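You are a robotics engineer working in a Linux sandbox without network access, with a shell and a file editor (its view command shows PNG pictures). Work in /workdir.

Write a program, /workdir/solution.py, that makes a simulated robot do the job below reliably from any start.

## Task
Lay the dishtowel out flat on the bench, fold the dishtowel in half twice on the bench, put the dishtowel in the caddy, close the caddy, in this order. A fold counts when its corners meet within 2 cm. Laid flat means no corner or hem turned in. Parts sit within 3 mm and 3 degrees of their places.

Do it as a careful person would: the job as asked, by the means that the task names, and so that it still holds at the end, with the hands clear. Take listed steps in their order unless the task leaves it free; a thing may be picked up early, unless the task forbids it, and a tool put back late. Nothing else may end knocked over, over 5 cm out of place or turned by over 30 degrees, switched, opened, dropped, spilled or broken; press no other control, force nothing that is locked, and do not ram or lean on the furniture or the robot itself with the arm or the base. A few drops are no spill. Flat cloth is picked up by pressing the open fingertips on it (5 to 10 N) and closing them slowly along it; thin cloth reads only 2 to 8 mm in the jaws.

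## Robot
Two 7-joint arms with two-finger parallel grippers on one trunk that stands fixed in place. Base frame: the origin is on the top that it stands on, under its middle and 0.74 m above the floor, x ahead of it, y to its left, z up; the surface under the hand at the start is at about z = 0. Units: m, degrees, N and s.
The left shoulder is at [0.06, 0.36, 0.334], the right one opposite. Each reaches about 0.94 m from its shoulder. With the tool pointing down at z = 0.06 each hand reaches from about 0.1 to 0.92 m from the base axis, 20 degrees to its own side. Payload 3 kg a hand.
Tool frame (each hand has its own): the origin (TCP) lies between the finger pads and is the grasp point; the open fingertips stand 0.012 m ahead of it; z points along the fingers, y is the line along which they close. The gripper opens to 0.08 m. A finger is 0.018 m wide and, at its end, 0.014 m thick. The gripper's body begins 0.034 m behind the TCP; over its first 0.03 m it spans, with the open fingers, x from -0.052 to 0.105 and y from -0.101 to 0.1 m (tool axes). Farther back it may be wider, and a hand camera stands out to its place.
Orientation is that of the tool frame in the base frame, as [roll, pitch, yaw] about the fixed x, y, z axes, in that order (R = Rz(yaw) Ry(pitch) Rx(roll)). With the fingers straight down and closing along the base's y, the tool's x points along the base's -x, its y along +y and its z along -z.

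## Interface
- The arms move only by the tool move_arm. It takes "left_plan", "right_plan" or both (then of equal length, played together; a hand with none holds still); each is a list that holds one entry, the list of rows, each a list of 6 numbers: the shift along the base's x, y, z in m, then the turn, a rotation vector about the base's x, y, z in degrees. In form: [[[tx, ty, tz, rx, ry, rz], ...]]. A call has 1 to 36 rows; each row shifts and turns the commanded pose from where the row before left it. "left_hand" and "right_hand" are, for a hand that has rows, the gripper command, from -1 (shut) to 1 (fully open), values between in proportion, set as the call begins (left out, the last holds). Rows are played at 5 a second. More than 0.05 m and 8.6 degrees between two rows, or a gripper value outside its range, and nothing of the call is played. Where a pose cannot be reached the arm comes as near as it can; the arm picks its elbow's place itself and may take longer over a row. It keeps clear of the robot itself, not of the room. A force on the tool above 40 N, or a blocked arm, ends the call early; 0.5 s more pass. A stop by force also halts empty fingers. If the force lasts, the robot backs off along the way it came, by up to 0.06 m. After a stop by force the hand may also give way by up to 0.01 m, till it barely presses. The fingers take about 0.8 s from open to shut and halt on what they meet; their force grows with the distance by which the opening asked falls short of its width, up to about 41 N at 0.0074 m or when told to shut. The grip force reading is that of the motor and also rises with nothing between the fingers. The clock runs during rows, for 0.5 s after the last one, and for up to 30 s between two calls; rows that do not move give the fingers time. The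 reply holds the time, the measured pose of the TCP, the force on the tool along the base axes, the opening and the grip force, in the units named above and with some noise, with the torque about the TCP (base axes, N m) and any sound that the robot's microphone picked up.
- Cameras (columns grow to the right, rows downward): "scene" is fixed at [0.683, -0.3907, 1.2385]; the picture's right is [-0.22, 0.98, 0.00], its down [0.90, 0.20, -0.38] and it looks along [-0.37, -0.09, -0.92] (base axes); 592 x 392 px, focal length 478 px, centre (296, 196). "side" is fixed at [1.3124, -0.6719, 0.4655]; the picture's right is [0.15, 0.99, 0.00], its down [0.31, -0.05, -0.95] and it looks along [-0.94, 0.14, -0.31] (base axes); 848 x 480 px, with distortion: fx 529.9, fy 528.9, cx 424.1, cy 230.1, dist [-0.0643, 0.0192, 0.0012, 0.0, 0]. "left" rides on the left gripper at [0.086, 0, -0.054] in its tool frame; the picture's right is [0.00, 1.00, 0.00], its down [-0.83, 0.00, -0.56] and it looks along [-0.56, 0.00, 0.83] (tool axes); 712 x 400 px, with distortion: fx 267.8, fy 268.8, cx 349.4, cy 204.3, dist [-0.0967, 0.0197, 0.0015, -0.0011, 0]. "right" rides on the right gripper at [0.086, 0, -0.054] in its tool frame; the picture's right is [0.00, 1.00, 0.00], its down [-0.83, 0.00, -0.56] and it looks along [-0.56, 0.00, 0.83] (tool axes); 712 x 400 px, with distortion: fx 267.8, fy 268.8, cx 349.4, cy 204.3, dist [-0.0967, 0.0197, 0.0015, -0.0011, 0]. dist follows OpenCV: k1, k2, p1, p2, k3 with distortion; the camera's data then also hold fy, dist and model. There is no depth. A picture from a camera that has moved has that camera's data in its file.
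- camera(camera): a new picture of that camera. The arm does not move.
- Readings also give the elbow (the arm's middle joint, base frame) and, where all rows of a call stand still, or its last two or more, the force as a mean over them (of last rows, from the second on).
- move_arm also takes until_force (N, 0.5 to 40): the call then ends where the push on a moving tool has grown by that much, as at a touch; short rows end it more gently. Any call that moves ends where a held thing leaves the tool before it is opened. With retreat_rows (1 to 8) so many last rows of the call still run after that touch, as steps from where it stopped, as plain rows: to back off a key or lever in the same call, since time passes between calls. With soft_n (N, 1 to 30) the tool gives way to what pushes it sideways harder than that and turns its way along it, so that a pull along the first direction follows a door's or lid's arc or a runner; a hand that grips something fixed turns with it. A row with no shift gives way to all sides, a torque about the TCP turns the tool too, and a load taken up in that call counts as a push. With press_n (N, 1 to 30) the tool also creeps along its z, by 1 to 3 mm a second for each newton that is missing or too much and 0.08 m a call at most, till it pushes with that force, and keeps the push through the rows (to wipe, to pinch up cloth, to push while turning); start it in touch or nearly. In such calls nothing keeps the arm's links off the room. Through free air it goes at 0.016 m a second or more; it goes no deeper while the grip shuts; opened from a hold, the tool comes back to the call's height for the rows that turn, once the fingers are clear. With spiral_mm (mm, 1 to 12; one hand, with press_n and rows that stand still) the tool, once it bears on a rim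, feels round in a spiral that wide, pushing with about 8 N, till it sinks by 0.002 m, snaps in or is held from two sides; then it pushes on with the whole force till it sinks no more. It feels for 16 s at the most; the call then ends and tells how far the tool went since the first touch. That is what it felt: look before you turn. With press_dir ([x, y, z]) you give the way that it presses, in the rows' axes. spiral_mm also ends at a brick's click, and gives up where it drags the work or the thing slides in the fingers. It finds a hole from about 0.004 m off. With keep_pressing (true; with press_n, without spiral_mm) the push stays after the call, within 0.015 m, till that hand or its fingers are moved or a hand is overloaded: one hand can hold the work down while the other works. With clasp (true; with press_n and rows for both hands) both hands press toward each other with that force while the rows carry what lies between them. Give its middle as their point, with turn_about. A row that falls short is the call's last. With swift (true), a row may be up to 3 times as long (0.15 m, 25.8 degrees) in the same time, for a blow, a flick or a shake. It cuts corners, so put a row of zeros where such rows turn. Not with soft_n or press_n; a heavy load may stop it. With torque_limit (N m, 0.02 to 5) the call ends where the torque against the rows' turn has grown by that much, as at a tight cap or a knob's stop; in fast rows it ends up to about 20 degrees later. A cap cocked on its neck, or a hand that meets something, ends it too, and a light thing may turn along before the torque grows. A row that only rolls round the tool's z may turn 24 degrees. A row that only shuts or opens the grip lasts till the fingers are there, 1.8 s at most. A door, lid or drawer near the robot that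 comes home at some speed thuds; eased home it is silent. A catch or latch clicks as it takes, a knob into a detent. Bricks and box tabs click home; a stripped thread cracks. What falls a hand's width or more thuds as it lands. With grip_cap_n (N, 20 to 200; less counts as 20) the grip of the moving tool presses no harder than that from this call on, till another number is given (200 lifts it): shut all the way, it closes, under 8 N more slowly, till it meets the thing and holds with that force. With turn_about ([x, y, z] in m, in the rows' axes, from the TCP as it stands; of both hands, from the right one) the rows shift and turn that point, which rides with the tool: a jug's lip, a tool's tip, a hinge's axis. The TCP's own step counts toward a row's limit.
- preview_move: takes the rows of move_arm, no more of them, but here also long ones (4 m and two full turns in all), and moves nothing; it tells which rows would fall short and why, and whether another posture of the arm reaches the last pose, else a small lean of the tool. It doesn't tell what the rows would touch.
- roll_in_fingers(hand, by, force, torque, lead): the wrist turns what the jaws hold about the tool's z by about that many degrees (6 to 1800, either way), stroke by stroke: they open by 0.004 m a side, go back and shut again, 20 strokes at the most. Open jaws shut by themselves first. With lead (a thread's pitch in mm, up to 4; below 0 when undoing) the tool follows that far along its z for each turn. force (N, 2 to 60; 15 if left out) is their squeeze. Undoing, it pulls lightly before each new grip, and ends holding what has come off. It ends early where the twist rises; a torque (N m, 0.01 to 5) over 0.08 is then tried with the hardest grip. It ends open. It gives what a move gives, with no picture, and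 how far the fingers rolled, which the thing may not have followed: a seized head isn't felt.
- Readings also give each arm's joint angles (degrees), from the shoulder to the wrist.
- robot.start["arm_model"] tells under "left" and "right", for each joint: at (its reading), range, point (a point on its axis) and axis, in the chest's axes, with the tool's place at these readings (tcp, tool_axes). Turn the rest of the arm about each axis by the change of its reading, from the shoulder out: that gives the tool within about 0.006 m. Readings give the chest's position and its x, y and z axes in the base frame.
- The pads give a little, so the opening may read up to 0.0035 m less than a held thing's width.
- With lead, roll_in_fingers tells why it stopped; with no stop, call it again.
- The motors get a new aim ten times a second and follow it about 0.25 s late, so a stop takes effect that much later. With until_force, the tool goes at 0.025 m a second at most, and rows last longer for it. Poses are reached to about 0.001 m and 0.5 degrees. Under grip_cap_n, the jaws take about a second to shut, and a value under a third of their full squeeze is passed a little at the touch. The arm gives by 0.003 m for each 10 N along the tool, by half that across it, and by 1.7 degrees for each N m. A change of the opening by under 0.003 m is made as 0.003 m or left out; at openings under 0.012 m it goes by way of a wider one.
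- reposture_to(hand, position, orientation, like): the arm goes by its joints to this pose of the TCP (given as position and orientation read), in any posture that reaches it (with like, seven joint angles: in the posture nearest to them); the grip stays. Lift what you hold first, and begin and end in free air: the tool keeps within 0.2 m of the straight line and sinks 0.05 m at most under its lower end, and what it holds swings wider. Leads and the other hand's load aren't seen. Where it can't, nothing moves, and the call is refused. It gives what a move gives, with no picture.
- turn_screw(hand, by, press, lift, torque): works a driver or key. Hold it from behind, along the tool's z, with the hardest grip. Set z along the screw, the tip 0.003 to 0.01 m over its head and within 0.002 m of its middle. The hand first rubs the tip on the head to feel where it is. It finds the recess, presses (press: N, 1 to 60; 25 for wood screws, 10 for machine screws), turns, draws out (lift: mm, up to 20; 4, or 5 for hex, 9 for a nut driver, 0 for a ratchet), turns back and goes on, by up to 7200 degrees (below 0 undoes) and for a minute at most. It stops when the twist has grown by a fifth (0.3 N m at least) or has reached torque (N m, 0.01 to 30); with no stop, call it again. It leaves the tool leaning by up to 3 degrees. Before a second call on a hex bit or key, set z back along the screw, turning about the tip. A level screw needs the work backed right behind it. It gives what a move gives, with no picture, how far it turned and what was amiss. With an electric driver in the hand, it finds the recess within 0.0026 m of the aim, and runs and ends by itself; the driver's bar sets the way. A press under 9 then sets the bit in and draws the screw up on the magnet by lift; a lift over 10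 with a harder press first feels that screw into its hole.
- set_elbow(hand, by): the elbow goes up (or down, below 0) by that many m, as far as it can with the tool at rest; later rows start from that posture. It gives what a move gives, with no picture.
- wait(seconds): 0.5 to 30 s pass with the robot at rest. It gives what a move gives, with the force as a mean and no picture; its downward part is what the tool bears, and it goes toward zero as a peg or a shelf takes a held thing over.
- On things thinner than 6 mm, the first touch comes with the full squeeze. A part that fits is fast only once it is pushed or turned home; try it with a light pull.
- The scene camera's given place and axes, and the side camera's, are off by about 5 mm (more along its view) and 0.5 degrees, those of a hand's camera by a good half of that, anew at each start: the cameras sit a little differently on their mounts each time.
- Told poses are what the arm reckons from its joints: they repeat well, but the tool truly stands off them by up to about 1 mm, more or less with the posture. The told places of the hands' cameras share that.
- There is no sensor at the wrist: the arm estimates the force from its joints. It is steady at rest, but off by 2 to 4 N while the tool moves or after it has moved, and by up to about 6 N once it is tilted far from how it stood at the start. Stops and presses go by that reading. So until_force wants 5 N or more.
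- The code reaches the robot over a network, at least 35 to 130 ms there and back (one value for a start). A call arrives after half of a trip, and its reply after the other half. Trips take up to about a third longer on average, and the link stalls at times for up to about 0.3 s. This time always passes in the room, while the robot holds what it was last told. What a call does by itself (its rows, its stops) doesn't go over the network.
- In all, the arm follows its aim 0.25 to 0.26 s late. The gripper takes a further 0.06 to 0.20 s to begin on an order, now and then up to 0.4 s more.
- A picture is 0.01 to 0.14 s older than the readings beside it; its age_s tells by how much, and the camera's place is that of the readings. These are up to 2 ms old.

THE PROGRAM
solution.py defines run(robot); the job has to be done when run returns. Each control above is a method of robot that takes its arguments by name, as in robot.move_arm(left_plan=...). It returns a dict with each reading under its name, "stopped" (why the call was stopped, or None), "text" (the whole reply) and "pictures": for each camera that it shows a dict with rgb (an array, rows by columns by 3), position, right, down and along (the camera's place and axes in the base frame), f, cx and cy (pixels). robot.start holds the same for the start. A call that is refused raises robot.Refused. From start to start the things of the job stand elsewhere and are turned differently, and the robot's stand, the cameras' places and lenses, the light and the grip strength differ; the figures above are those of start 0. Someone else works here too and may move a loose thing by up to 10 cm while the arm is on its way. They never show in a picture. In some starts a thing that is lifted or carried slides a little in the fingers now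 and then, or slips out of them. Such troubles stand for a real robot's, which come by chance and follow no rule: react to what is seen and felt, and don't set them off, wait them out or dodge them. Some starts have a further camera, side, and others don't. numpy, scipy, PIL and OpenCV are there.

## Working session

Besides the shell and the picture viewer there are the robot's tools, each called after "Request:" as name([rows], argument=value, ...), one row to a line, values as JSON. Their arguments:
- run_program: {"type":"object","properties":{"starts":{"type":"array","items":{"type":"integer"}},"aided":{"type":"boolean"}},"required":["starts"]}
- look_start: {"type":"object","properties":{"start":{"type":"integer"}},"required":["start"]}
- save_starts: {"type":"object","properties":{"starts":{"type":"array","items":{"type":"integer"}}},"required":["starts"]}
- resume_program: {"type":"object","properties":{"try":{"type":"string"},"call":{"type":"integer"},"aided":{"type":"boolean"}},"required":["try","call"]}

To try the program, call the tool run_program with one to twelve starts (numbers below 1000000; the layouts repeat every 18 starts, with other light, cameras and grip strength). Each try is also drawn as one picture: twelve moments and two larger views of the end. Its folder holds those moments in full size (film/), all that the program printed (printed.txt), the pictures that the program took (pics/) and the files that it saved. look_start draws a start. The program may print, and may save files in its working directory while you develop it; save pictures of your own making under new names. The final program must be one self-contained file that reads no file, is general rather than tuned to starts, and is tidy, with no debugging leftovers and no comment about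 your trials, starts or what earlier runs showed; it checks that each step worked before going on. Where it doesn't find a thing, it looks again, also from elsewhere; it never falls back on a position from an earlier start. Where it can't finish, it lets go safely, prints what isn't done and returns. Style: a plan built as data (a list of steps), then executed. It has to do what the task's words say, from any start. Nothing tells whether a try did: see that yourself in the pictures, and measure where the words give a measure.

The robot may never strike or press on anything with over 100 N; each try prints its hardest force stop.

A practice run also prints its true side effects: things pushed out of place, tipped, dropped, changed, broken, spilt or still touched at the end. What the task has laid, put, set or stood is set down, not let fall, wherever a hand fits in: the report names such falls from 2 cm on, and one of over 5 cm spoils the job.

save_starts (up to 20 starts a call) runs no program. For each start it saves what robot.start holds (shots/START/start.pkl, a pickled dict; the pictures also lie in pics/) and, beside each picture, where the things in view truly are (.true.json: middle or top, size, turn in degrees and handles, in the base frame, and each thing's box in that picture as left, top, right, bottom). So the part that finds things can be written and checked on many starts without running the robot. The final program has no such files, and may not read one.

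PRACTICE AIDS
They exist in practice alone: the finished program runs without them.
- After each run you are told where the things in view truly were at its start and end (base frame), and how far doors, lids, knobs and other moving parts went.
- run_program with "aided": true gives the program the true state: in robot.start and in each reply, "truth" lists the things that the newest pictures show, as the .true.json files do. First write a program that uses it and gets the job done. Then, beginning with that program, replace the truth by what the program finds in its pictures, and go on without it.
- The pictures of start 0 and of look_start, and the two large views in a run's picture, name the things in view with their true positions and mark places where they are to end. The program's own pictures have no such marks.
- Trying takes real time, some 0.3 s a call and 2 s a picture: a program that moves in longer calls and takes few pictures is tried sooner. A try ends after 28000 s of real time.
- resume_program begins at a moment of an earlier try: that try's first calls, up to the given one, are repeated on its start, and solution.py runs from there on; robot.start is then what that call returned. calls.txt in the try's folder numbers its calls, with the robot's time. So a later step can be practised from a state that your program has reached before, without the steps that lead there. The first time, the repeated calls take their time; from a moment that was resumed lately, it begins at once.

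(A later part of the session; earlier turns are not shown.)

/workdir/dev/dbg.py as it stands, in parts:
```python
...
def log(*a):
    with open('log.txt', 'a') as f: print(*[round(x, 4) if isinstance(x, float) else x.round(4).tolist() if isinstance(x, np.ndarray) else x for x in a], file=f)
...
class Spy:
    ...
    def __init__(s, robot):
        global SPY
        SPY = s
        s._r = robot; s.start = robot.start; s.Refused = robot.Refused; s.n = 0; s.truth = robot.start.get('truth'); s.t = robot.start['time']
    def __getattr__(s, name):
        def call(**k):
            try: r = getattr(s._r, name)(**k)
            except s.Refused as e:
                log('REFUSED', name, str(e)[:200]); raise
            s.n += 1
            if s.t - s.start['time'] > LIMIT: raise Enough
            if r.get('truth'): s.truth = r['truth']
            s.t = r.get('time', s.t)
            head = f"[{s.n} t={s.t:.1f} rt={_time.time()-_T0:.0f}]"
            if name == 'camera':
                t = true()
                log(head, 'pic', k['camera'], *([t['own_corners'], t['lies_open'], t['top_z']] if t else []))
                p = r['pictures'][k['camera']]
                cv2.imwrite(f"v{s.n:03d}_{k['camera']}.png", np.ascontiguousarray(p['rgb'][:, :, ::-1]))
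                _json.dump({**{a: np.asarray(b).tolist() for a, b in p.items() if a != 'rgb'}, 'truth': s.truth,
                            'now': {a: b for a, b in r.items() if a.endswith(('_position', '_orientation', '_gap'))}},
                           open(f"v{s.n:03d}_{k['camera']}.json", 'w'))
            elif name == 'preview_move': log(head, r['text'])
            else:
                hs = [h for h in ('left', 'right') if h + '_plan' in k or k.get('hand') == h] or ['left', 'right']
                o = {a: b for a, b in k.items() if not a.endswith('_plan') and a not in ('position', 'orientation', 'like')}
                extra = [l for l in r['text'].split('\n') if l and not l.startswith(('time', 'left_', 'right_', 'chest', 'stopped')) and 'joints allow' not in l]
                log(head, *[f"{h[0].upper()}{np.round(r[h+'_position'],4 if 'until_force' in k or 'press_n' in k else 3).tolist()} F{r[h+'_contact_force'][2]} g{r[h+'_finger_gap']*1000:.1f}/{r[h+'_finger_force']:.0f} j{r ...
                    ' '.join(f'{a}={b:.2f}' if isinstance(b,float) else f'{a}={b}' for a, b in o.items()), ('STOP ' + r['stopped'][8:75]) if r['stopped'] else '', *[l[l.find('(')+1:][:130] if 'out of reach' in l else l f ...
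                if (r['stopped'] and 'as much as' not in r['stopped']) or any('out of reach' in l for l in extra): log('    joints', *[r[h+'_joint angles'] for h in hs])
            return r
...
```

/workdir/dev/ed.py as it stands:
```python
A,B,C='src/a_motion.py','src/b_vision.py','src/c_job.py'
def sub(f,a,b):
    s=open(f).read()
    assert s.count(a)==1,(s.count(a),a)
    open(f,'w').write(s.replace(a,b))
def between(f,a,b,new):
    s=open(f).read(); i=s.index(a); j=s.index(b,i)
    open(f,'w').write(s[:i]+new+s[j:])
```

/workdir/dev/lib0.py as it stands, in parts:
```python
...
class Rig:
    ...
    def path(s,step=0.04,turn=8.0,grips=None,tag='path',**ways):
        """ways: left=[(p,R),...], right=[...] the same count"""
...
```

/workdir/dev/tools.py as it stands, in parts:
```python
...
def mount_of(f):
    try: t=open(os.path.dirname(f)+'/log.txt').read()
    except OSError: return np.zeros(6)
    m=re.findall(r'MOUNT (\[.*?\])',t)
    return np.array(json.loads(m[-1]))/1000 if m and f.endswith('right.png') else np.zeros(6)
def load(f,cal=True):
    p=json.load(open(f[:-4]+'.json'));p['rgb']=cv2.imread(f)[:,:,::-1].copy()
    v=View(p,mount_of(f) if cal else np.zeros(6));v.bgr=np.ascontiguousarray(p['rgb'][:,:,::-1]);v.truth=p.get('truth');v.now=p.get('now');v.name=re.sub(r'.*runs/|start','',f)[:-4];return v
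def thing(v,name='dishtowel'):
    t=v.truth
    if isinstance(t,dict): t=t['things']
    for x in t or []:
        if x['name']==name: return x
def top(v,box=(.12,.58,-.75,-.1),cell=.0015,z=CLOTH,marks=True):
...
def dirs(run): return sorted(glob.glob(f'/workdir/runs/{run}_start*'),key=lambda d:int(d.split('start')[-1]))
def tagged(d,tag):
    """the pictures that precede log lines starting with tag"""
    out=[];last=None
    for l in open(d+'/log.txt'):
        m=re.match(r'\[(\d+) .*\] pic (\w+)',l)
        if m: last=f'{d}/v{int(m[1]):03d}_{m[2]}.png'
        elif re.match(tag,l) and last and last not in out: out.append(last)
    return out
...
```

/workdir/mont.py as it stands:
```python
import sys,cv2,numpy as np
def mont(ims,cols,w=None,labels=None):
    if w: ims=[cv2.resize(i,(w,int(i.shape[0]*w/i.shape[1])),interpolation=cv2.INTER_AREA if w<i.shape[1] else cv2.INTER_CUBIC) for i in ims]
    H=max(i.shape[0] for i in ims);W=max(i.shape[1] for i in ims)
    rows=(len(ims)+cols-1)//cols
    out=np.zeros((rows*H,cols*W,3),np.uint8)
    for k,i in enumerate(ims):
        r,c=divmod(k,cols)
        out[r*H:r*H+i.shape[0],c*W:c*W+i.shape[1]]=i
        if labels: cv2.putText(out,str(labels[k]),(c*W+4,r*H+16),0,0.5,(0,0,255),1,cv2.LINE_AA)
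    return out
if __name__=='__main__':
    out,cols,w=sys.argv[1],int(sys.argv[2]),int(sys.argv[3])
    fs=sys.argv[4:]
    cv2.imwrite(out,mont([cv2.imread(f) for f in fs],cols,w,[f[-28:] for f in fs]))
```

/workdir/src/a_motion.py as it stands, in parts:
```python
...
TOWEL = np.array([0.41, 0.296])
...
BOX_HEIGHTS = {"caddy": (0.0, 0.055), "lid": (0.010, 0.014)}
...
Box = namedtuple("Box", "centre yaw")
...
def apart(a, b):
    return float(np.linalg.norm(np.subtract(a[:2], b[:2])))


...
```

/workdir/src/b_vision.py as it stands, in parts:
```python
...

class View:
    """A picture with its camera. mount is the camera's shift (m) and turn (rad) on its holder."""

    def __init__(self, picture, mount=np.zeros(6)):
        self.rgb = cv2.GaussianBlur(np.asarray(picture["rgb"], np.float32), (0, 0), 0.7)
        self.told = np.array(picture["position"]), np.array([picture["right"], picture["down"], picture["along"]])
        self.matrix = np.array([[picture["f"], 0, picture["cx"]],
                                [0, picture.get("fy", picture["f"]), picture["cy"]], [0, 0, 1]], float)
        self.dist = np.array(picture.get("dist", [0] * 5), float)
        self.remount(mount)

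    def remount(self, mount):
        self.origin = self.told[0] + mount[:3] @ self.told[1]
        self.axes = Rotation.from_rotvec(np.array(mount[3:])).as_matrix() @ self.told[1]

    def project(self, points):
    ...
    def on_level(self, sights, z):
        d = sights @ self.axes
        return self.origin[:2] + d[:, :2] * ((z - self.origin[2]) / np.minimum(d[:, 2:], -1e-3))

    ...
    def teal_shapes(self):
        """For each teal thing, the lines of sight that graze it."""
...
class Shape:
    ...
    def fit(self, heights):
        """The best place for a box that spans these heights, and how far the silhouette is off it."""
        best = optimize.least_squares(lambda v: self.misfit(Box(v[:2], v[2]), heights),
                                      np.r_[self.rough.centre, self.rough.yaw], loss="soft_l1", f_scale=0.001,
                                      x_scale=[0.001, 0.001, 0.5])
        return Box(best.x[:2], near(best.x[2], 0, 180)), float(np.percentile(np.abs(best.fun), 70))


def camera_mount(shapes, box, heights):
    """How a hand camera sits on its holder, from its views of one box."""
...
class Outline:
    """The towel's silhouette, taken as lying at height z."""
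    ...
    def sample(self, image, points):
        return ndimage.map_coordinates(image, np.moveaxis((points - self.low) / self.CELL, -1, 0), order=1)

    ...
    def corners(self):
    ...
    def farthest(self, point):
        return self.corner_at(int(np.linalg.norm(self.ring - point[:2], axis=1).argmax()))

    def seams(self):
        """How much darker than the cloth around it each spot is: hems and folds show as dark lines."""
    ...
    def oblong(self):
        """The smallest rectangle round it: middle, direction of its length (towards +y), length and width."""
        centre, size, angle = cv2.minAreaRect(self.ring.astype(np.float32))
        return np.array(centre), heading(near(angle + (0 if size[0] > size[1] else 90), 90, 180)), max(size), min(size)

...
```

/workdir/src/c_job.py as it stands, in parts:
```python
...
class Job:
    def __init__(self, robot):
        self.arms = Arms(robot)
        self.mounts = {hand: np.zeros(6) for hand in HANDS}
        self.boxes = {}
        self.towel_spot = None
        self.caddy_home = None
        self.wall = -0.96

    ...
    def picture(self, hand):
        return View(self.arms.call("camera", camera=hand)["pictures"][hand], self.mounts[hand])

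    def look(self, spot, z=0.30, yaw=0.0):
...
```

View /workdir/m1.png

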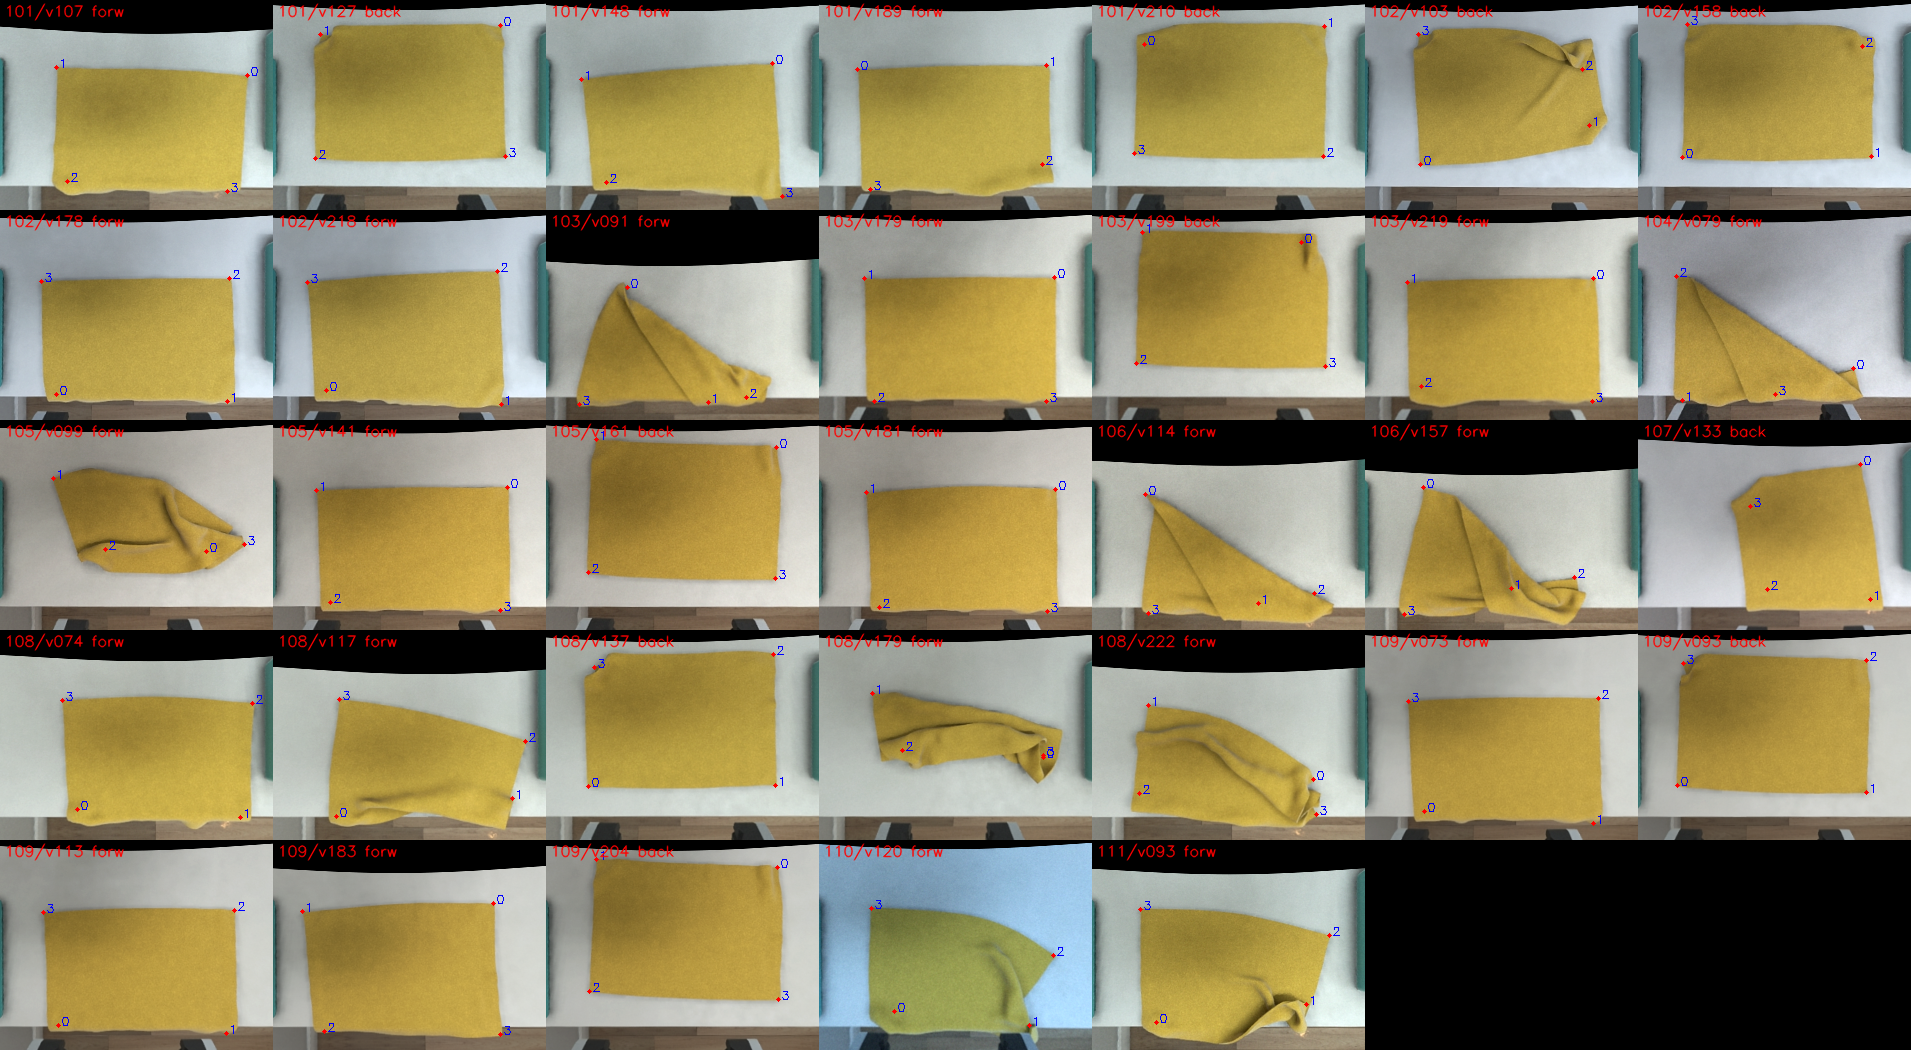

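```bash
cd /workdir && python3 - <<'E'
exec(open('dev/tools.py').read())
fs=[]
for d in dirs('035'):
    last=None
    for l in open(d+'/log.txt'):
        m=re.match(r'\[(\d+) .*\] pic (\w+)',l)
        if m: last=f'{d}/v{int(m[1]):03d}_{m[2]}.png'
        if l.startswith('TIP'): fs.append((last,float(l.split()[3])))
V=[load(f) for f,a in fs]
cv2.imwrite('m1.png',mont([top(v,box=(.28,.54,-.46,-.18),cell=.0015) for v in V],10,None,[v.name[4:12]+' %.1f'%a for v,(f,a) in zip(V,fs)]))
E
for s in 106 111; do ./lg 035_start$s 150 | sed 's/ t=[0-9.]*//; s/pic right.*/pic/' | grep -B9 -A7 'missed their' | grep -v '^  shape'; done; ./lg 035_start110 150 | grep -E 'shape|TROUBLE|MOUNT' | head -30
```

```text
BOX caddy [0.3428,-0.0396] 0.0915 err [0.7577,0.3912] 0.0915 z 0.028 0
[15] R[0.399,-0.729,0.299] F-0.2 g80.0/0 j-37  
[16] pic
BOX lid [0.362,-0.7259] -83.2626 err [0.9981,1.0912] -0.2626 z 0.018 0
[17] R[0.362,-0.725,0.12] F0.6 g50.0/0 j-40 
[18] R[0.361,-0.727,0.057] F0.7 g50.0/0 j-29  
[19] R[0.3622,-0.7251,0.0285] F1.4 g50.0/0 j-24 until_force=6 
[20] R[0.362,-0.725,0.028] F1.4 g0.0/25 j-24 
TROUBLE Trouble the fingers missed their hold
[21] R[0.362,-0.725,0.028] F1.4 g40.0/0 j-24 
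[22] R[0.362,-0.725,0.11] F0.3 g40.0/0 j-38  
STEP make room on the bench
[23] R[0.382,-0.04,0.301] F0.6 g40.0/0 j4  
[24] pic
BOX caddy [0.3427,-0.0396] 0.031 err [0.744,0.3665] 0.031 z 0.028 0
[22] R[0.43,-0.8,0.3] F0.3 g80.0/0 j-2  
[23] pic
BOX lid [0.3901,-0.7999] -87.0571 err [-0.88,0.1468] -0.0571 z 0.018 0
[24] R[0.39,-0.799,0.12] F1.7 g49.9/0 j-12 
[25] R[0.39,-0.801,0.058] F1.1 g49.9/0 j-10  
[26] R[0.3902,-0.8003,0.0282] F1.9 g49.9/0 j-8 until_force=6 
[27] R[0.39,-0.8,0.029] F1.3 g0.0/24 j-9 
TROUBLE Trouble the fingers missed their hold
[28] R[0.39,-0.8,0.029] F1.3 g40.0/0 j-9 
[29] R[0.39,-0.8,0.109] F1.7 g40.0/0 j-12  
STEP make room on the bench
[30] R[0.382,-0.04,0.301] F0.5 g40.0/0 j29  
[31] pic
BOX caddy [0.3418,-0.0401] -0.017 err [-0.2165,-0.1049] -0.017 z 0.028 0
  shape caddy False [0.344,0.0521] -0.5224 {'caddy': 2.3,'lid': 18.3}
  shape lid True [0.3643,-0.6435] 77.0313 {'caddy': 17.6,'lid': 1.9}
  shape lid False [0.3575,-0.6615] 72.5257 {'caddy': 7.5,'lid': 7.3}
  shape caddy True [0.3433,0.0579] -0.0807 {'caddy': 1.9,'lid': 15.5}
  shape lid False [0.3446,-0.5924] -11.1871 {'caddy': 3.7,'lid': 3.5}
  shape caddy True [0.3424,0.0588] -0.1335 {'caddy': 1.9,'lid': 14.4}
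MOUNT [0.0139,4.2146,-12.2084,-7.4899,-2.4093,-2.1374] [6.04,6.33,7.11]
  shape caddy True [0.3385,0.0593] -0.0682 {'caddy': 5.9,'lid': 19.0}
  shape lid True [0.3618,-0.6494] 77.2909 {'caddy': 11.5,'lid': 6.0}
  shape caddy False [0.3437,0.0641] -0.4774 {'caddy': 7.9,'lid': 26.6}
  shape lid True [0.3614,-0.6486] 77.3176 {'caddy': 9.1,'lid': 6.4}
  shape lid False [0.3584,-0.6577] 75.6329 {'caddy': 2.4,'lid': 2.4}
  shape caddy True [0.338,0.0606] 0.0297 {'caddy': 6.7,'lid': 19.2}
  shape caddy False [0.3912,-0.6305] -13.9816 {'caddy': 3.1,'lid': 4.0}
  shape caddy True [0.3389,0.0598] -0.2456 {'caddy': 5.9,'lid': 18.9}
  shape lid True [0.3614,-0.6507] 77.5474 {'caddy': 9.3,'lid': 7.1}
  shape lid True [0.362,-0.6486] 77.2629 {'caddy': 11.4,'lid': 6.2}
  shape caddy False [0.3365,0.0707] -0.8699 {'caddy': 10.6,'lid': 37.0}
  shape lid True [0.3603,-0.6478] 77.2486 {'caddy': 22.9,'lid': 5.3}
  shape lid True [0.3616,-0.6502] 77.377 {'caddy': 11.4,'lid': 6.2}
  shape caddy True [0.3383,0.0585] -0.0033 {'caddy': 6.3,'lid': 18.6}
  shape caddy True [0.339,0.0597] -0.055 {'caddy': 6.0,'lid': 19.4}
TROUBLE Trouble the lid is not to be found
  shape caddy True [0.3385,0.0602] -0.2803 {'caddy': 5.9,'lid': 19.1}
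  shape lid True [0.3618,-0.6491] 77.3549 {'caddy': 11.6,'lid': 6.1}
  shape caddy False [0.3448,0.065] -0.196 {'caddy': 8.4,'lid': 25.5}
  shape lid True [0.3618,-0.6484] 77.5862 {'caddy': 9.2,'lid': 5.9}
  shape lid True [0.3619,-0.6496] 77.4269 {'caddy': 11.5,'lid': 5.9}
  shape lid True [0.3981,-0.8116] 0.1218 {'caddy': 10.8,'lid': 5.5}
TROUBLE Trouble the right hand holds nothing
```

View /workdir/m1.png

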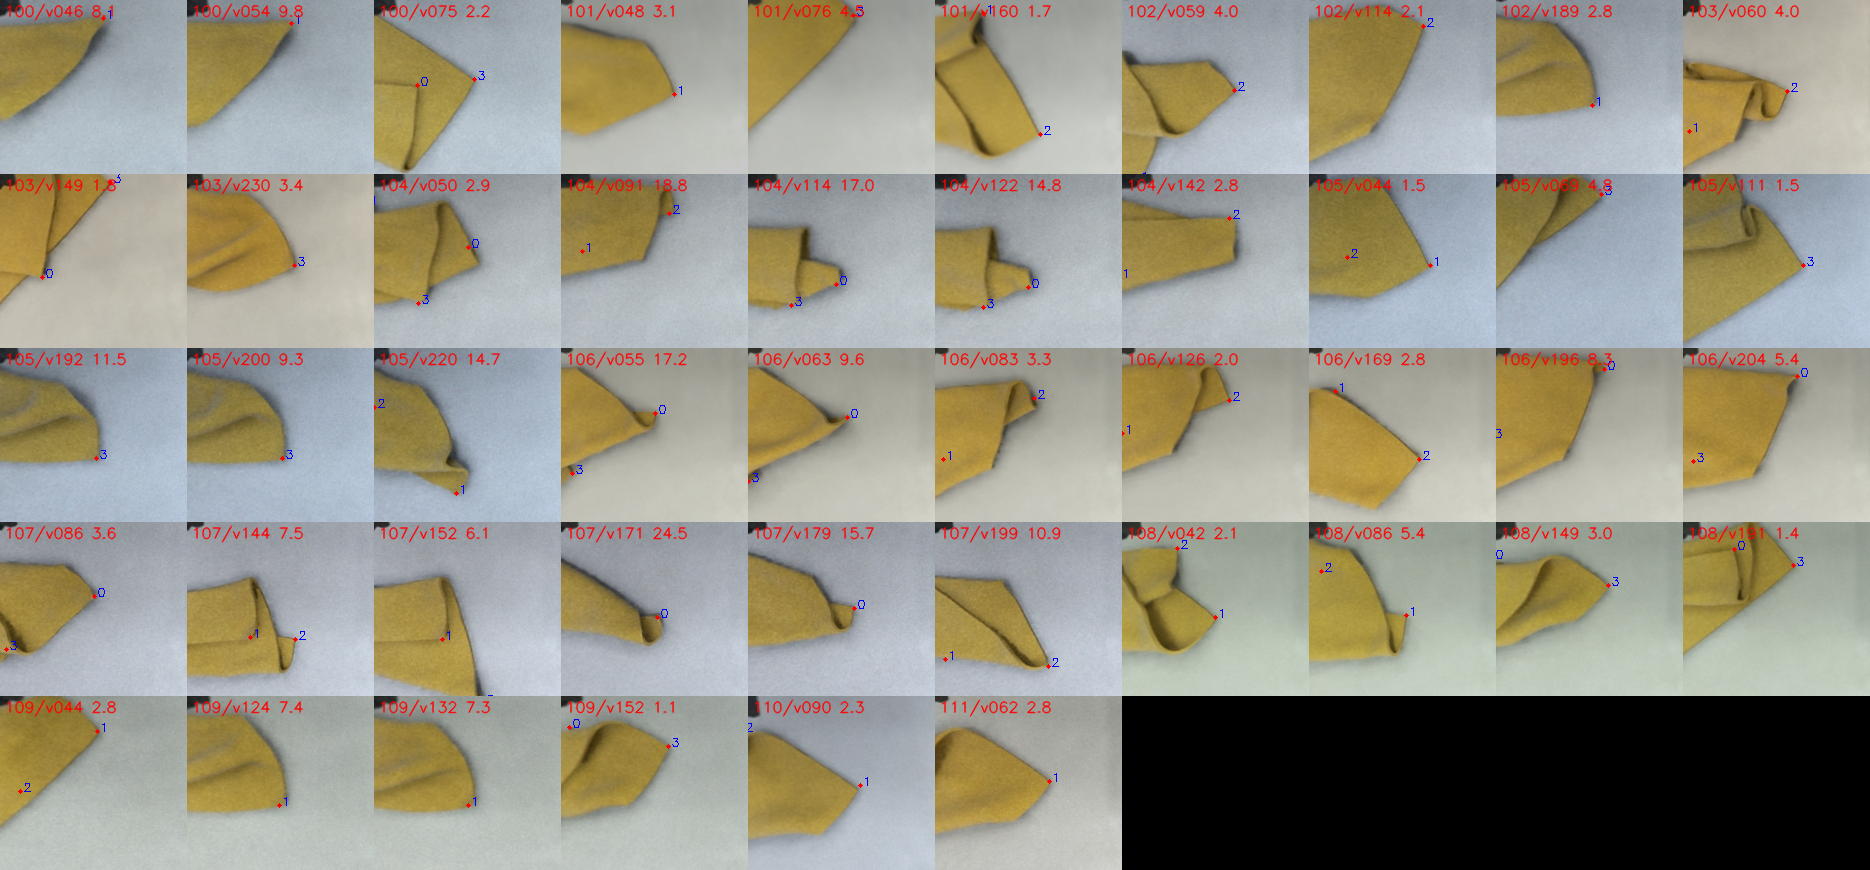

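```bash
cd /workdir && python3 - <<'E'
exec(open('dev/tools.py').read())
for d in dirs('035'):
    L=open(d+'/log.txt').read().split('\n');last=None
    for i,l in enumerate(L):
        m=re.match(r'\[(\d+) .*\] pic (\w+)',l)
        if m: last=m[1]
        if l.startswith("PINCH {'left'") and L[i-1].startswith('TIP'):
            g=[];out=''
            for k in L[i:i+75]:
                m=re.search(r'L\[.*?\] F\S+ g(\S+)',k)
                if m and float(m[1].split('/')[0])<30 and len(g)<3: g.append(m[1])
                if k.startswith('SPAN'): out+=' S'+k[7:9]
                if k.startswith('TOWEL'): out+=k[5:10];break
                if k.startswith('TROUBLE'): out+=k[15:50];break
            print(d[-3:],last,'flaw',L[i-1].split()[3][:4],g,out)
for s in (106,107,111):
    print(s,[(thing(v,'caddy lid')['centre'],thing(v,'caddy lid')['yaw']) for v in map(load,tagged(f'runs/035_start{s}','BOX lid'))])
E
./lg 035_start110 150 | sed 's/ t=[0-9.]*//; s/pic right.*/pic/' | grep -B10 'holds nothing' | head -26;  ./lg 035_start105 150 | sed 's/ t=[0-9.]*//; s/pic right.*/pic/' | grep -B8 'holds nothing'; ./lg 035_start105 190 | grep -B3 'fell short'
```

```text
100 75 flaw 2.20 ['5.5/14', '5.5/13', '5.5/14']  S41 S43 S31 the left hand fell short of its po
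101 48 flaw 3.09 ['3.0/4', '0.0/24']  stopped in row 3 (left hand): the 
101 76 flaw 4.54 ['5.5/19', '5.3/19', '5.5/19']  S44 S30 0.90
101 160 flaw 1.73 ['3.4/30', '3.4/31', '3.4/31']  S42 S32 the towel does not lie flat
102 59 flaw 4.02 ['6.1/8', '4.5/30', '4.5/30']  S39 S40 S32 0.89
102 114 flaw 2.13 ['4.0/30', '3.8/30', '3.8/30']  S43 S40 S32 1.0 
102 189 flaw 2.77 ['4.5/30', '4.3/30', '4.2/30']  S44 S32 the towel does not lie flat
103 60 flaw 3.96 ['7.0/15', '5.1/28', '5.1/28']  S37 S35 0.51
103 149 flaw 1.76 ['5.0/28', '4.8/28', '5.0/28']  S46 S31 0.92
103 230 flaw 3.41 ['7.2/24', '7.0/24', '7.2/24']  S42
104 50 flaw 2.85 ['4.8/10', '4.1/6', '4.6/8']  S39 S34 0.53
104 142 flaw 2.78 ['8.9/32', '8.5/29', '8.5/30']  S34 S35 S33 the right hand fell short of its p
105 44 flaw 1.54 ['1.7/3', '0.0/28']  the left hand holds nothing
105 69 flaw 4.79 ['8.3/20', '7.9/19', '7.9/20']  S43 the left hand fell short of its po
105 111 flaw 1.53 ['4.6/37', '4.6/36', '4.6/36']  S40 S31 0.93
106 83 flaw 3.30 ['6.4/12', '4.7/35', '4.7/35']  S36 S31 0.48
106 126 flaw 2.04 ['11.2/35', '8.0/25', '8.4/27']  S43 S35 0.53
106 169 flaw 2.76 ['0.0/28']  the left hand holds nothing
106 204 flaw 5.38 ['5.2/25', '4.6/23', '4.6/23']  S41
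107 86 flaw 3.56 ['5.9/6', '5.7/5', '4.2/29']  S37 S33 S17 the left hand fell short of its po
108 42 flaw 2.14 ['5.1/41', '5.1/41', '5.1/41']  S37 S26 0.91
108 86 flaw 5.38 ['8.4/27', '7.8/25', '8.1/25']  S38 S29 0.78
108 149 flaw 3.00 ['4.6/42', '4.6/41', '4.6/41']  S42 the left hand fell short of its po
108 191 flaw 1.36 ['6.7/18', '6.5/16', '6.5/17']  S39 S33 0.66
109 44 flaw 2.84 ['4.8/40', '4.7/40', '4.7/40']  S42 S31 0.92
109 152 flaw 1.14 ['5.2/11', '4.8/9', '4.8/10']  S43 S32 the towel does not lie flat
110 90 flaw 2.29 ['5.3/18', '5.3/18', '5.3/18']  S44 S30 0.74
111 62 flaw 2.79 ['4.8/33', '4.8/34', '4.8/34']  S45 S30 0.82
106 [([0.361, -0.727, 0.018], 7.0), ([0.401, -0.657, 0.018], 6.0), ([0.401, -0.811, 0.018], 90.0)]
107 [([0.393, -0.824, 0.018], -106.0), ([0.426, -0.732, 0.018], -106.0), ([0.401, -0.81, 0.018], -90.0)]
111 [([0.391, -0.8, 0.018], 3.0), ([0.322, -0.819, 0.018], 4.0), ([0.402, -0.81, 0.018], 90.0)]
[60] R[0.178,-0.678,0.31] F1.9 g49.8/0 j10  
[61] pic
TOWEL 0.3035 [0.0973,-0.6933] [0.167,0.986] 0.2394 0.2108 [1.3,5.6,6.1,7.7,8.9]
TRUE flat? [[122,-755,3],[220,-614,3],[26,-585,3],[1,-792,3]] 0.31 0.057
PINCH {'right': [0.04,-0.762,0.016,-50.909,0.0,2.0]}
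[62] R[0.039,-0.762,0.11] F0.6 g60.0/0 j-9 
[63] R[0.04,-0.762,0.072] F1.2 g60.0/0 j-8  
[64] R[0.04,-0.763,0.0219] F2.3 g60.0/0 j-1 until_force=5 TOUCH
[65] R[0.0398,-0.7629,0.02] F6.3 g60.0/0 j-0 press_n=8.00 
[66] R[0.04,-0.763,0.02] F8.2 g0.0/20 j-1 
TROUBLE Trouble the right hand holds nothing
--
[69] R[0.137,-0.694,0.311] F0.8 g39.9/0 j5  
[70] pic
TOWEL 0.3351 [0.0881,-0.6961] [0.1959,0.9806] 0.2418 0.2073 [1.3,6.3,7.0,9.0,10.4]
TRUE flat? [[129,-759,3],[217,-608,3],[27,-583,3],[-27,-797,3]] 0.34 0.055
PINCH {'right': [0.014,-0.768,0.016,-55.22,0.0,2.0]}
[71] R[0.014,-0.768,0.11] F0.0 g60.0/0 j-13 
[72] R[0.015,-0.767,0.071] F0.9 g60.0/0 j-7  
[73] R[0.0138,-0.7681,0.0173] F3.1 g60.0/0 j-2 until_force=5 TOUCH
[74] R[0.0138,-0.7685,0.0167] F7.2 g59.7/0 j-2 press_n=8.00 
[75] R[0.014,-0.768,0.016] F5.6 g0.0/22 j-2 
TROUBLE Trouble the right hand holds nothing
TIP [0.4193,-0.281] 1.5495 -107.5878 0.4082
PINCH {'left': [0.404,-0.329,0.016,-17.588,0.0,-2.0]}
[45] L[0.403,-0.329,0.111] F-1.3 g60.1/0 j10 
[46] L[0.405,-0.329,0.04] F1.9 g60.1/0 j9  
[47] L[0.4045,-0.3286,0.018] F2.6 g60.1/0 j9 until_force=5 TOUCH
[48] L[0.4043,-0.3285,0.017] F6.1 g60.1/0 j9 press_n=8.00 
[49] L[0.405,-0.329,0.016] F6.3 g1.7/3 j9 
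[50] L[0.469,-0.224,0.308] F1.5 g0.0/28 j7 R[0.47,-0.545,0.31] F-1.8 g3.6/37 j38  
TROUBLE Trouble the left hand holds nothing
LAY forward first
[89 t=188.9] L[0.288,-0.24,0.199] F1.2 g7.9/19 j24 R[0.358,-0.483,0.204] F-2.8 g4.0/36 j44   row 6: the arm would meet the other arm; short by 0.005 m and 0.0 degrees)
    joints [47.3,26.5,24.3,104.9,-13.7,51.6,73.1] [-61.1,-35.3,44.4,165.4,33.8,47.9,-97.2]
TROUBLE Trouble the left hand fell short of its pose
```

```bash
cd /workdir && python3 - <<'E'
exec(open('dev/ed.py').read())
sub(B,'''    """A picture with its camera. mount is the camera's shift (m) and turn (rad) on its holder."""

    def __init__(self, picture, mount=np.zeros(6)):
        self.rgb = cv2.GaussianBlur(np.asarray(picture["rgb"], np.float32), (0, 0), 0.7)
''','''    """A picture with its camera. mount is the camera's shift (m) and turn (rad) on its holder, cast its tint."""

    def __init__(self, picture, mount, cast):
        self.rgb = cv2.GaussianBlur(np.asarray(picture["rgb"] / cast, np.float32), (0, 0), 0.7)
''')
sub(B,'''class View:''','''def colour_cast(picture):
    """The tint of a camera, from a picture that is mostly bench and wall."""
    rgb = cv2.GaussianBlur(np.asarray(picture["rgb"], np.float32), (0, 0), 2)[::4, ::4].reshape(-1, 3) + 1
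    tints = rgb / rgb.mean(1, keepdims=True)
    tints = tints[(rgb.max(1) < 245) & (rgb.mean(1) > np.percentile(rgb.mean(1), 25))]
    cast = np.median(tints, 0)
    for _ in range(3):
        distance = np.linalg.norm(tints - cast, axis=1)
        cast = tints[distance <= np.percentile(distance, 40)].mean(0)
    return cast


class View:''')
sub(C,'''        return View(self.arms.call("camera", camera=hand)["pictures"][hand], self.mounts[hand])
''','''        picture = self.arms.call("camera", camera=hand)["pictures"][hand]
        if hand not in self.casts:
            self.casts[hand] = colour_cast(picture)
        return View(picture, self.mounts[hand], self.casts[hand])
''')
sub(C,"        self.boxes = {}\n","        self.casts = {}\n        self.boxes = {}\n")
sub('dev/tools.py',"v=View(p,mount_of(f) if cal else np.zeros(6))","v=View(p,mount_of(f) if cal else np.zeros(6),cast_of(f))")
sub('dev/tools.py',"def load(","""_casts={}
def cast_of(f):
    g=sorted(glob.glob(os.path.dirname(f)+'/v*_'+f.split('_')[-1]))[0]
    if g not in _casts: _casts[g]=colour_cast({'rgb':cv2.imread(g)[:,:,::-1]}) if 'side' not in g else np.ones(3)
    return _casts[g]
def load(""")
E
python3 - <<'E'
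exec(open('/workdir/dev/tools.py').read())
ims=[]
for d in dirs('035'):
    fs=[d+f'/v{n:03d}_right.png' for n in range(1,20) if os.path.exists(d+f'/v{n:03d}_right.png')]
    last=tagged(d,'MOUNT')[0]; i=fs.index(last); V=[load(f,False) for f in fs[i-2:i+1]]
    c=thing(V[0],'caddy'); box=Box(np.array(c['centre'][:2]),0.)
    S=[s for v in V for s in v.teal_shapes() if apart(s.rough.centre,box.centre)<.03]
    m=camera_mount(S,box,(0,.055))
    F=[s.fit((0,.055)) for s in S]
    l=load(tagged(d,'BOX lid')[0],False); l.remount(m); t=thing(l,'caddy lid')
    sl=[s for s in l.teal_shapes() if apart(s.rough.centre,t['centre'])<.03][0]; fl=sl.fit(BOX_HEIGHTS['lid'])
    print(d[-3:],cast_of(last).round(2),cast_of(glob.glob(d+'/v*left.png')[0]).round(2),(m*1000).round(1),[round(f[1]*1000,1) for f in F],((F[0][0].centre-box.centre)*1000).round(1),round(F[0][0].yaw,2),'lid',((fl[0].centre-t['centre'][:2])*1000).round(1),round(fl[1]*1000,1))
    if d[-3:] in('110','101','102'):
        im=np.clip(V[0].rgb[...,::-1],0,255).astype(np.uint8).copy()
        for q in V[0].project(np.c_[V[0].on_level(S[0].sights,0),np.zeros(len(S[0].sights))]): im[int(round(q[1])),int(round(q[0]))]=(0,0,255)
        ims.append(im[20:330,220:490])
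cv2.imwrite('m1.png',mont(ims,3,600))
E
```

```text
100 [0.96 1.   1.04] [0.94 1.   1.06] [-0.3  2.5 -0.4  1.   8.2  1.7] [0.2, 0.2, 0.2] [0.1 0.2] 0.01 lid [-0.8 -0. ] 1.1
101 [0.96 1.02 1.02] [1.   1.01 0.99] [-1.2  0.6 -3.1 -1.   4.2  0.5] [0.2, 0.2, 0.3] [0.3 0.5] -0.34 lid [-0.5 -0.1] 1.3
102 [0.95 1.   1.05] [0.95 1.   1.05] [-1.  -3.1  0.6  5.1 -4.9 -0.5] [0.3, 0.4, 0.3] [ 0.9 -1.2] -0.24 lid [ 1.  -0.5] 0.9
103 [1.   1.02 0.98] [1.04 1.01 0.95] [ 0.4 -0.1 -1.4  2.3  1.   0.9] [0.5, 0.5, 0.6] [0.1 0.5] -0.26 lid [0.1 0.7] 0.9
104 [0.98 0.99 1.03] [0.96 1.   1.03] [-2.2  0.8 -1.   0.7 -6.3 -1.9] [0.3, 0.3, 0.3] [ 0.2 -0. ] -0.14 lid [0.8 0.3] 1.3
105 [1.02 1.01 0.97] [0.92 0.99 1.08] [ 0.3 -1.2 -1.   4.5  0.9 -0.2] [0.6, 0.7, 0.6] [ 0.5 -1.3] -0.13 lid [-1.4 -0.4] 0.8
106 [1.01 1.02 0.98] [1.03 1.02 0.95] [ 0.1  3.1  2.5 -0.1 -4.8  0.4] [0.4, 0.4, 0.4] [1.1 0.3] 0.02 lid [0.9 1.1] 1.1
107 [0.99 1.   1.02] [0.96 0.99 1.05] [ 1.2  3.  -3.5  0.8  3.5  0.7] [0.3, 0.4, 0.3] [ 0.1 -0.3] 0.1 lid [ 0.  -0.4] 1.2
108 [0.99 1.02 0.99] [0.99 1.04 0.97] [-2.   2.5 -3.   2.  -1.3 -0.9] [0.3, 0.3, 0.3] [-0.5  0.1] 0.09 lid [-1.2 -0.1] 1.0
109 [1.   1.01 0.99] [0.99 1.02 0.99] [ 2.4 -1.4 -1.9 -2.8 -5.2 -0.7] [0.6, 0.4, 0.4] [ 0.1 -1.3] 0.03 lid [-0.7 -0.9] 1.0
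110 [0.8  1.02 1.18] [0.96 1.   1.05] [ 0.   3.8 -7.9 -6.9 -2.5 -1.9] [0.6, 0.4, 0.4] [ 1.2 -0.1] -0.03 lid [ 0.5 -0.6] 1.1
111 [0.96 1.03 1.01] [1.01 1.01 0.98] [ 0.9 -1.8  5.7 -6.6 -3.1  0. ] [0.4, 0.3, 0.3] [-0.4  0.1] -0.05 lid [-0.9 -0.1] 1.2
```

View /workdir/m1.png

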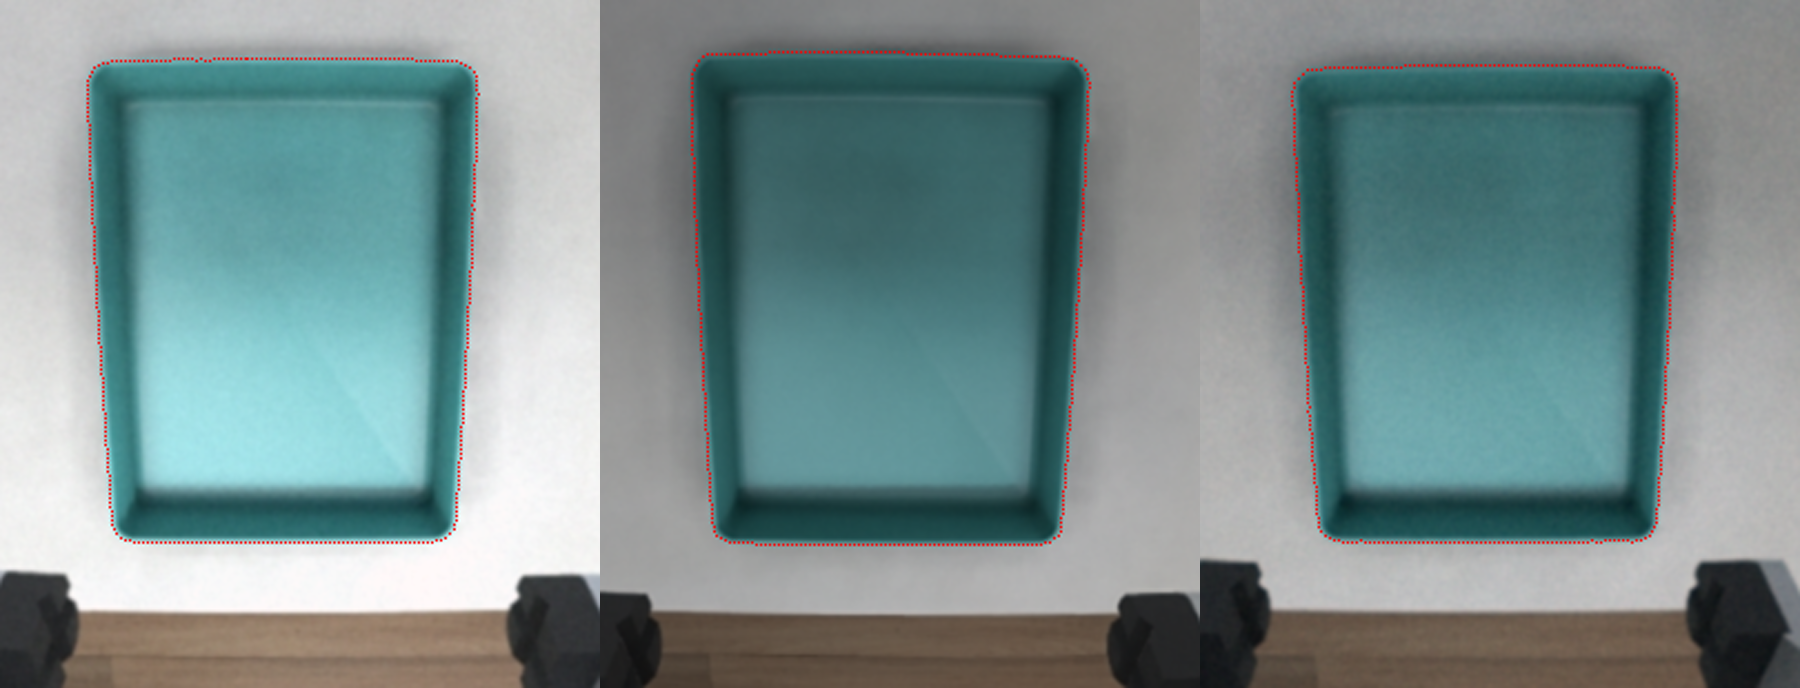

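```bash
cd /workdir && python3 - <<'E'
exec(open('/workdir/dev/tools.py').read())
for d in dirs('035'):
    o=[]
    for f in tagged(d,'TIP'):
        v=load(f);T=Outline(v);k=T.farthest(np.array(v.now['right_position']))
        s=T.seams();al=np.arange(.015,.08,.001);n=np.array([-k.inward[1],k.inward[0]])
        p=[T.sample(s,k.tip+al[:,None]*k.inward+c*n).max() for c in(-.006,0,.006)]
        t=min(thing(v)['own_corners'],key=lambda c:apart(c,k.tip))
        near_=[c for c in T.corners() if apart(c.tip,k.tip)<.05]
        o.append('%s s%.2f f%.0f/%.0f e%.0f'%(f[-12:-9],np.median(p),k.flaw,near_[0].flaw if near_ else 99,apart(t,k.tip)*1000))
    print(d[-3:],' | '.join(o))
for d in dirs('035'):
    for f in tagged(d,'TOWEL (0.9[7-9]|1.0)'):
        v=load(f);T=Outline(v);c,a,L,W=T.oblong();n=np.array([a[1],-a[0]])
        K=T.corners()
        R=[c+i*L/2*a+j*W/2*n for i in(1,-1) for j in(1,-1)]
        print(v.name,'%.3f %.3f area %.3f'%(L,W,T.area/TOWEL.prod()),[round(np.linalg.norm(T.ring-r,axis=1).min()*1000) for r in R],[round(k.flaw,1) for k in K[:5]],[c[2] for c in thing(v)['own_corners']],thing(v)['lies_open'],thing(v)['top_z'])
E
```

```text
Traceback (most recent call last):
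  File "<stdin>", line 5, in <module>
KeyError: 'right_position'
```

```bash
cd /workdir && sed -i "s/'now': {a: b for a, b in r.items() if a.endswith(('_position', '_orientation', '_gap'))}/'now': s.now/; s/            s.t = r.get('time', s.t)/            s.t = r.get('time', s.t); s.now.update({a: b for a, b in r.items() if a.endswith(('_position', '_orientation', '_gap'))})/; s/s.n = 0; s.truth/s.n = 0; s.now = {}; s.truth/" dev/dbg.py && python3 - <<'E'
exec(open('/workdir/dev/tools.py').read())
for d in dirs('035'):
    o=[]
    for f in tagged(d,'TIP'):
        v=load(f);T=Outline(v);k=T.farthest(np.array([.41,-.70]))
        s=T.seams();al=np.arange(.015,.08,.001);n=np.array([-k.inward[1],k.inward[0]])
        p=[T.sample(s,k.tip+al[:,None]*k.inward+c*n).max() for c in(-.006,0,.006)]
        t=min(thing(v)['own_corners'],key=lambda c:apart(c,k.tip))
        near_=[c for c in T.corners() if apart(c.tip,k.tip)<.05]
        o.append('%s s%.2f f%.0f/%.0f e%.0f'%(f[-12:-9],np.median(p),k.flaw,near_[0].flaw if near_ else 99,apart(t,k.tip)*1000))
    print(d[-3:],' | '.join(o))
for d in dirs('035'):
    for f in tagged(d,'TOWEL (0.9[7-9]|1.0)'):
        v=load(f);T=Outline(v);c,a,L,W=T.oblong();n=np.array([a[1],-a[0]])
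        K=T.corners()
        R=[c+i*L/2*a+j*W/2*n for i in(1,-1) for j in(1,-1)]
        print(v.name,'%.3f %.3f area %.3f'%(L,W,T.area/TOWEL.prod()),[round(np.linalg.norm(T.ring-r,axis=1).min()*1000) for r in R],[round(float(k.flaw),1) for k in K[:5]],[c[2] for c in thing(v)['own_corners']],thing(v)['lies_open'],thing(v)['top_z'])
E
```

```text
100 046 s0.03 f8/9 e10 | 054 s0.02 f10/11 e9 | 075 s0.02 f2/2 e1
101 048 s0.02 f3/3 e2 | 076 s0.03 f5/4 e2 | 160 s0.01 f2/2 e2
102 059 s0.02 f4/4 e3 | 114 s0.03 f2/2 e2 | 189 s0.02 f3/3 e1
103 060 s0.24 f4/4 e1 | 149 s0.13 f2/2 e2 | 230 s0.04 f3/3 e3
104 050 s0.15 f3/3 e29 | 091 s0.18 f22/8 e24 | 114 s0.13 f16/15 e6 | 122 s0.13 f14/13 e3 | 142 s0.03 f3/2 e9
105 044 s0.04 f2/2 e3 | 069 s0.27 f5/4 e3 | 111 s0.02 f1/1 e3 | 192 s0.03 f11/3 e20 | 200 s0.02 f12/3 e21 | 220 s0.04 f13/8 e26
106 055 s0.22 f17/16 e1 | 063 s0.05 f10/9 e4 | 083 s0.29 f4/3 e13 | 126 s0.15 f2/2 e1 | 169 s0.01 f3/3 e1 | 196 s0.05 f8/8 e15 | 204 s0.02 f6/6 e11
107 086 s0.03 f4/4 e5 | 144 s0.21 f7/5 e8 | 152 s0.03 f6/99 e9 | 171 s0.30 f23/6 e23 | 179 s0.19 f14/9 e6 | 199 s0.37 f11/11 e7
108 042 s0.01 f2/2 e2 | 086 s0.13 f6/7 e4 | 149 s0.03 f3/3 e2 | 191 s0.14 f1/1 e1
109 044 s0.02 f3/3 e3 | 124 s0.05 f7/4 e12 | 132 s0.09 f8/5 e13 | 152 s0.03 f1/1 e2
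110 090 s0.01 f3/2 e7
111 062 s0.03 f3/3 e3
035_101/v127_right 0.419 0.300 area 1.006 [7, 10, 9, 27] [1.5, 2.0, 4.7, 11.6, 24.0] [0.005, 0.005, 0.003, 0.013] 0.98 0.028
035_101/v210_right 0.424 0.297 area 0.999 [9, 10, 11, 28] [0.9, 1.6, 2.8, 3.4] [0.003, 0.003, 0.003, 0.003] 0.99 0.024
035_101/v212_right 0.420 0.299 area 0.997 [7, 9, 7, 33] [0.8, 1.7, 2.6, 3.6] [0.003, 0.003, 0.003, 0.003] 0.99 0.024
035_102/v158_right 0.419 0.301 area 1.002 [12, 27, 3, 11] [1.1, 1.4, 4.4, 6.0] [0.007, 0.003, 0.003, 0.01] 0.96 0.022
035_103/v199_right 0.419 0.298 area 1.002 [5, 29, 7, 11] [1.3, 1.6, 2.1, 3.9] [0.003, 0.003, 0.006, 0.008] 0.98 0.027
035_105/v161_right 0.420 0.300 area 1.015 [8, 14, 7, 11] [1.5, 1.7, 2.7, 5.0] [0.003, 0.006, 0.003, 0.005] 0.99 0.015
035_108/v137_right 0.420 0.299 area 1.001 [6, 8, 10, 39] [1.3, 2.0, 2.1, 7.5, 7.8] [0.003, 0.005, 0.004, 0.004] 0.98 0.029
035_109/v093_right 0.419 0.300 area 1.012 [8, 10, 9, 23] [1.2, 2.2, 2.2, 11.5] [0.003, 0.011, 0.003, 0.004] 0.98 0.023
035_109/v204_right 0.421 0.300 area 1.010 [7, 18, 6, 7] [1.0, 2.0, 2.6, 4.3] [0.003, 0.011, 0.006, 0.003] 0.98 0.015
```

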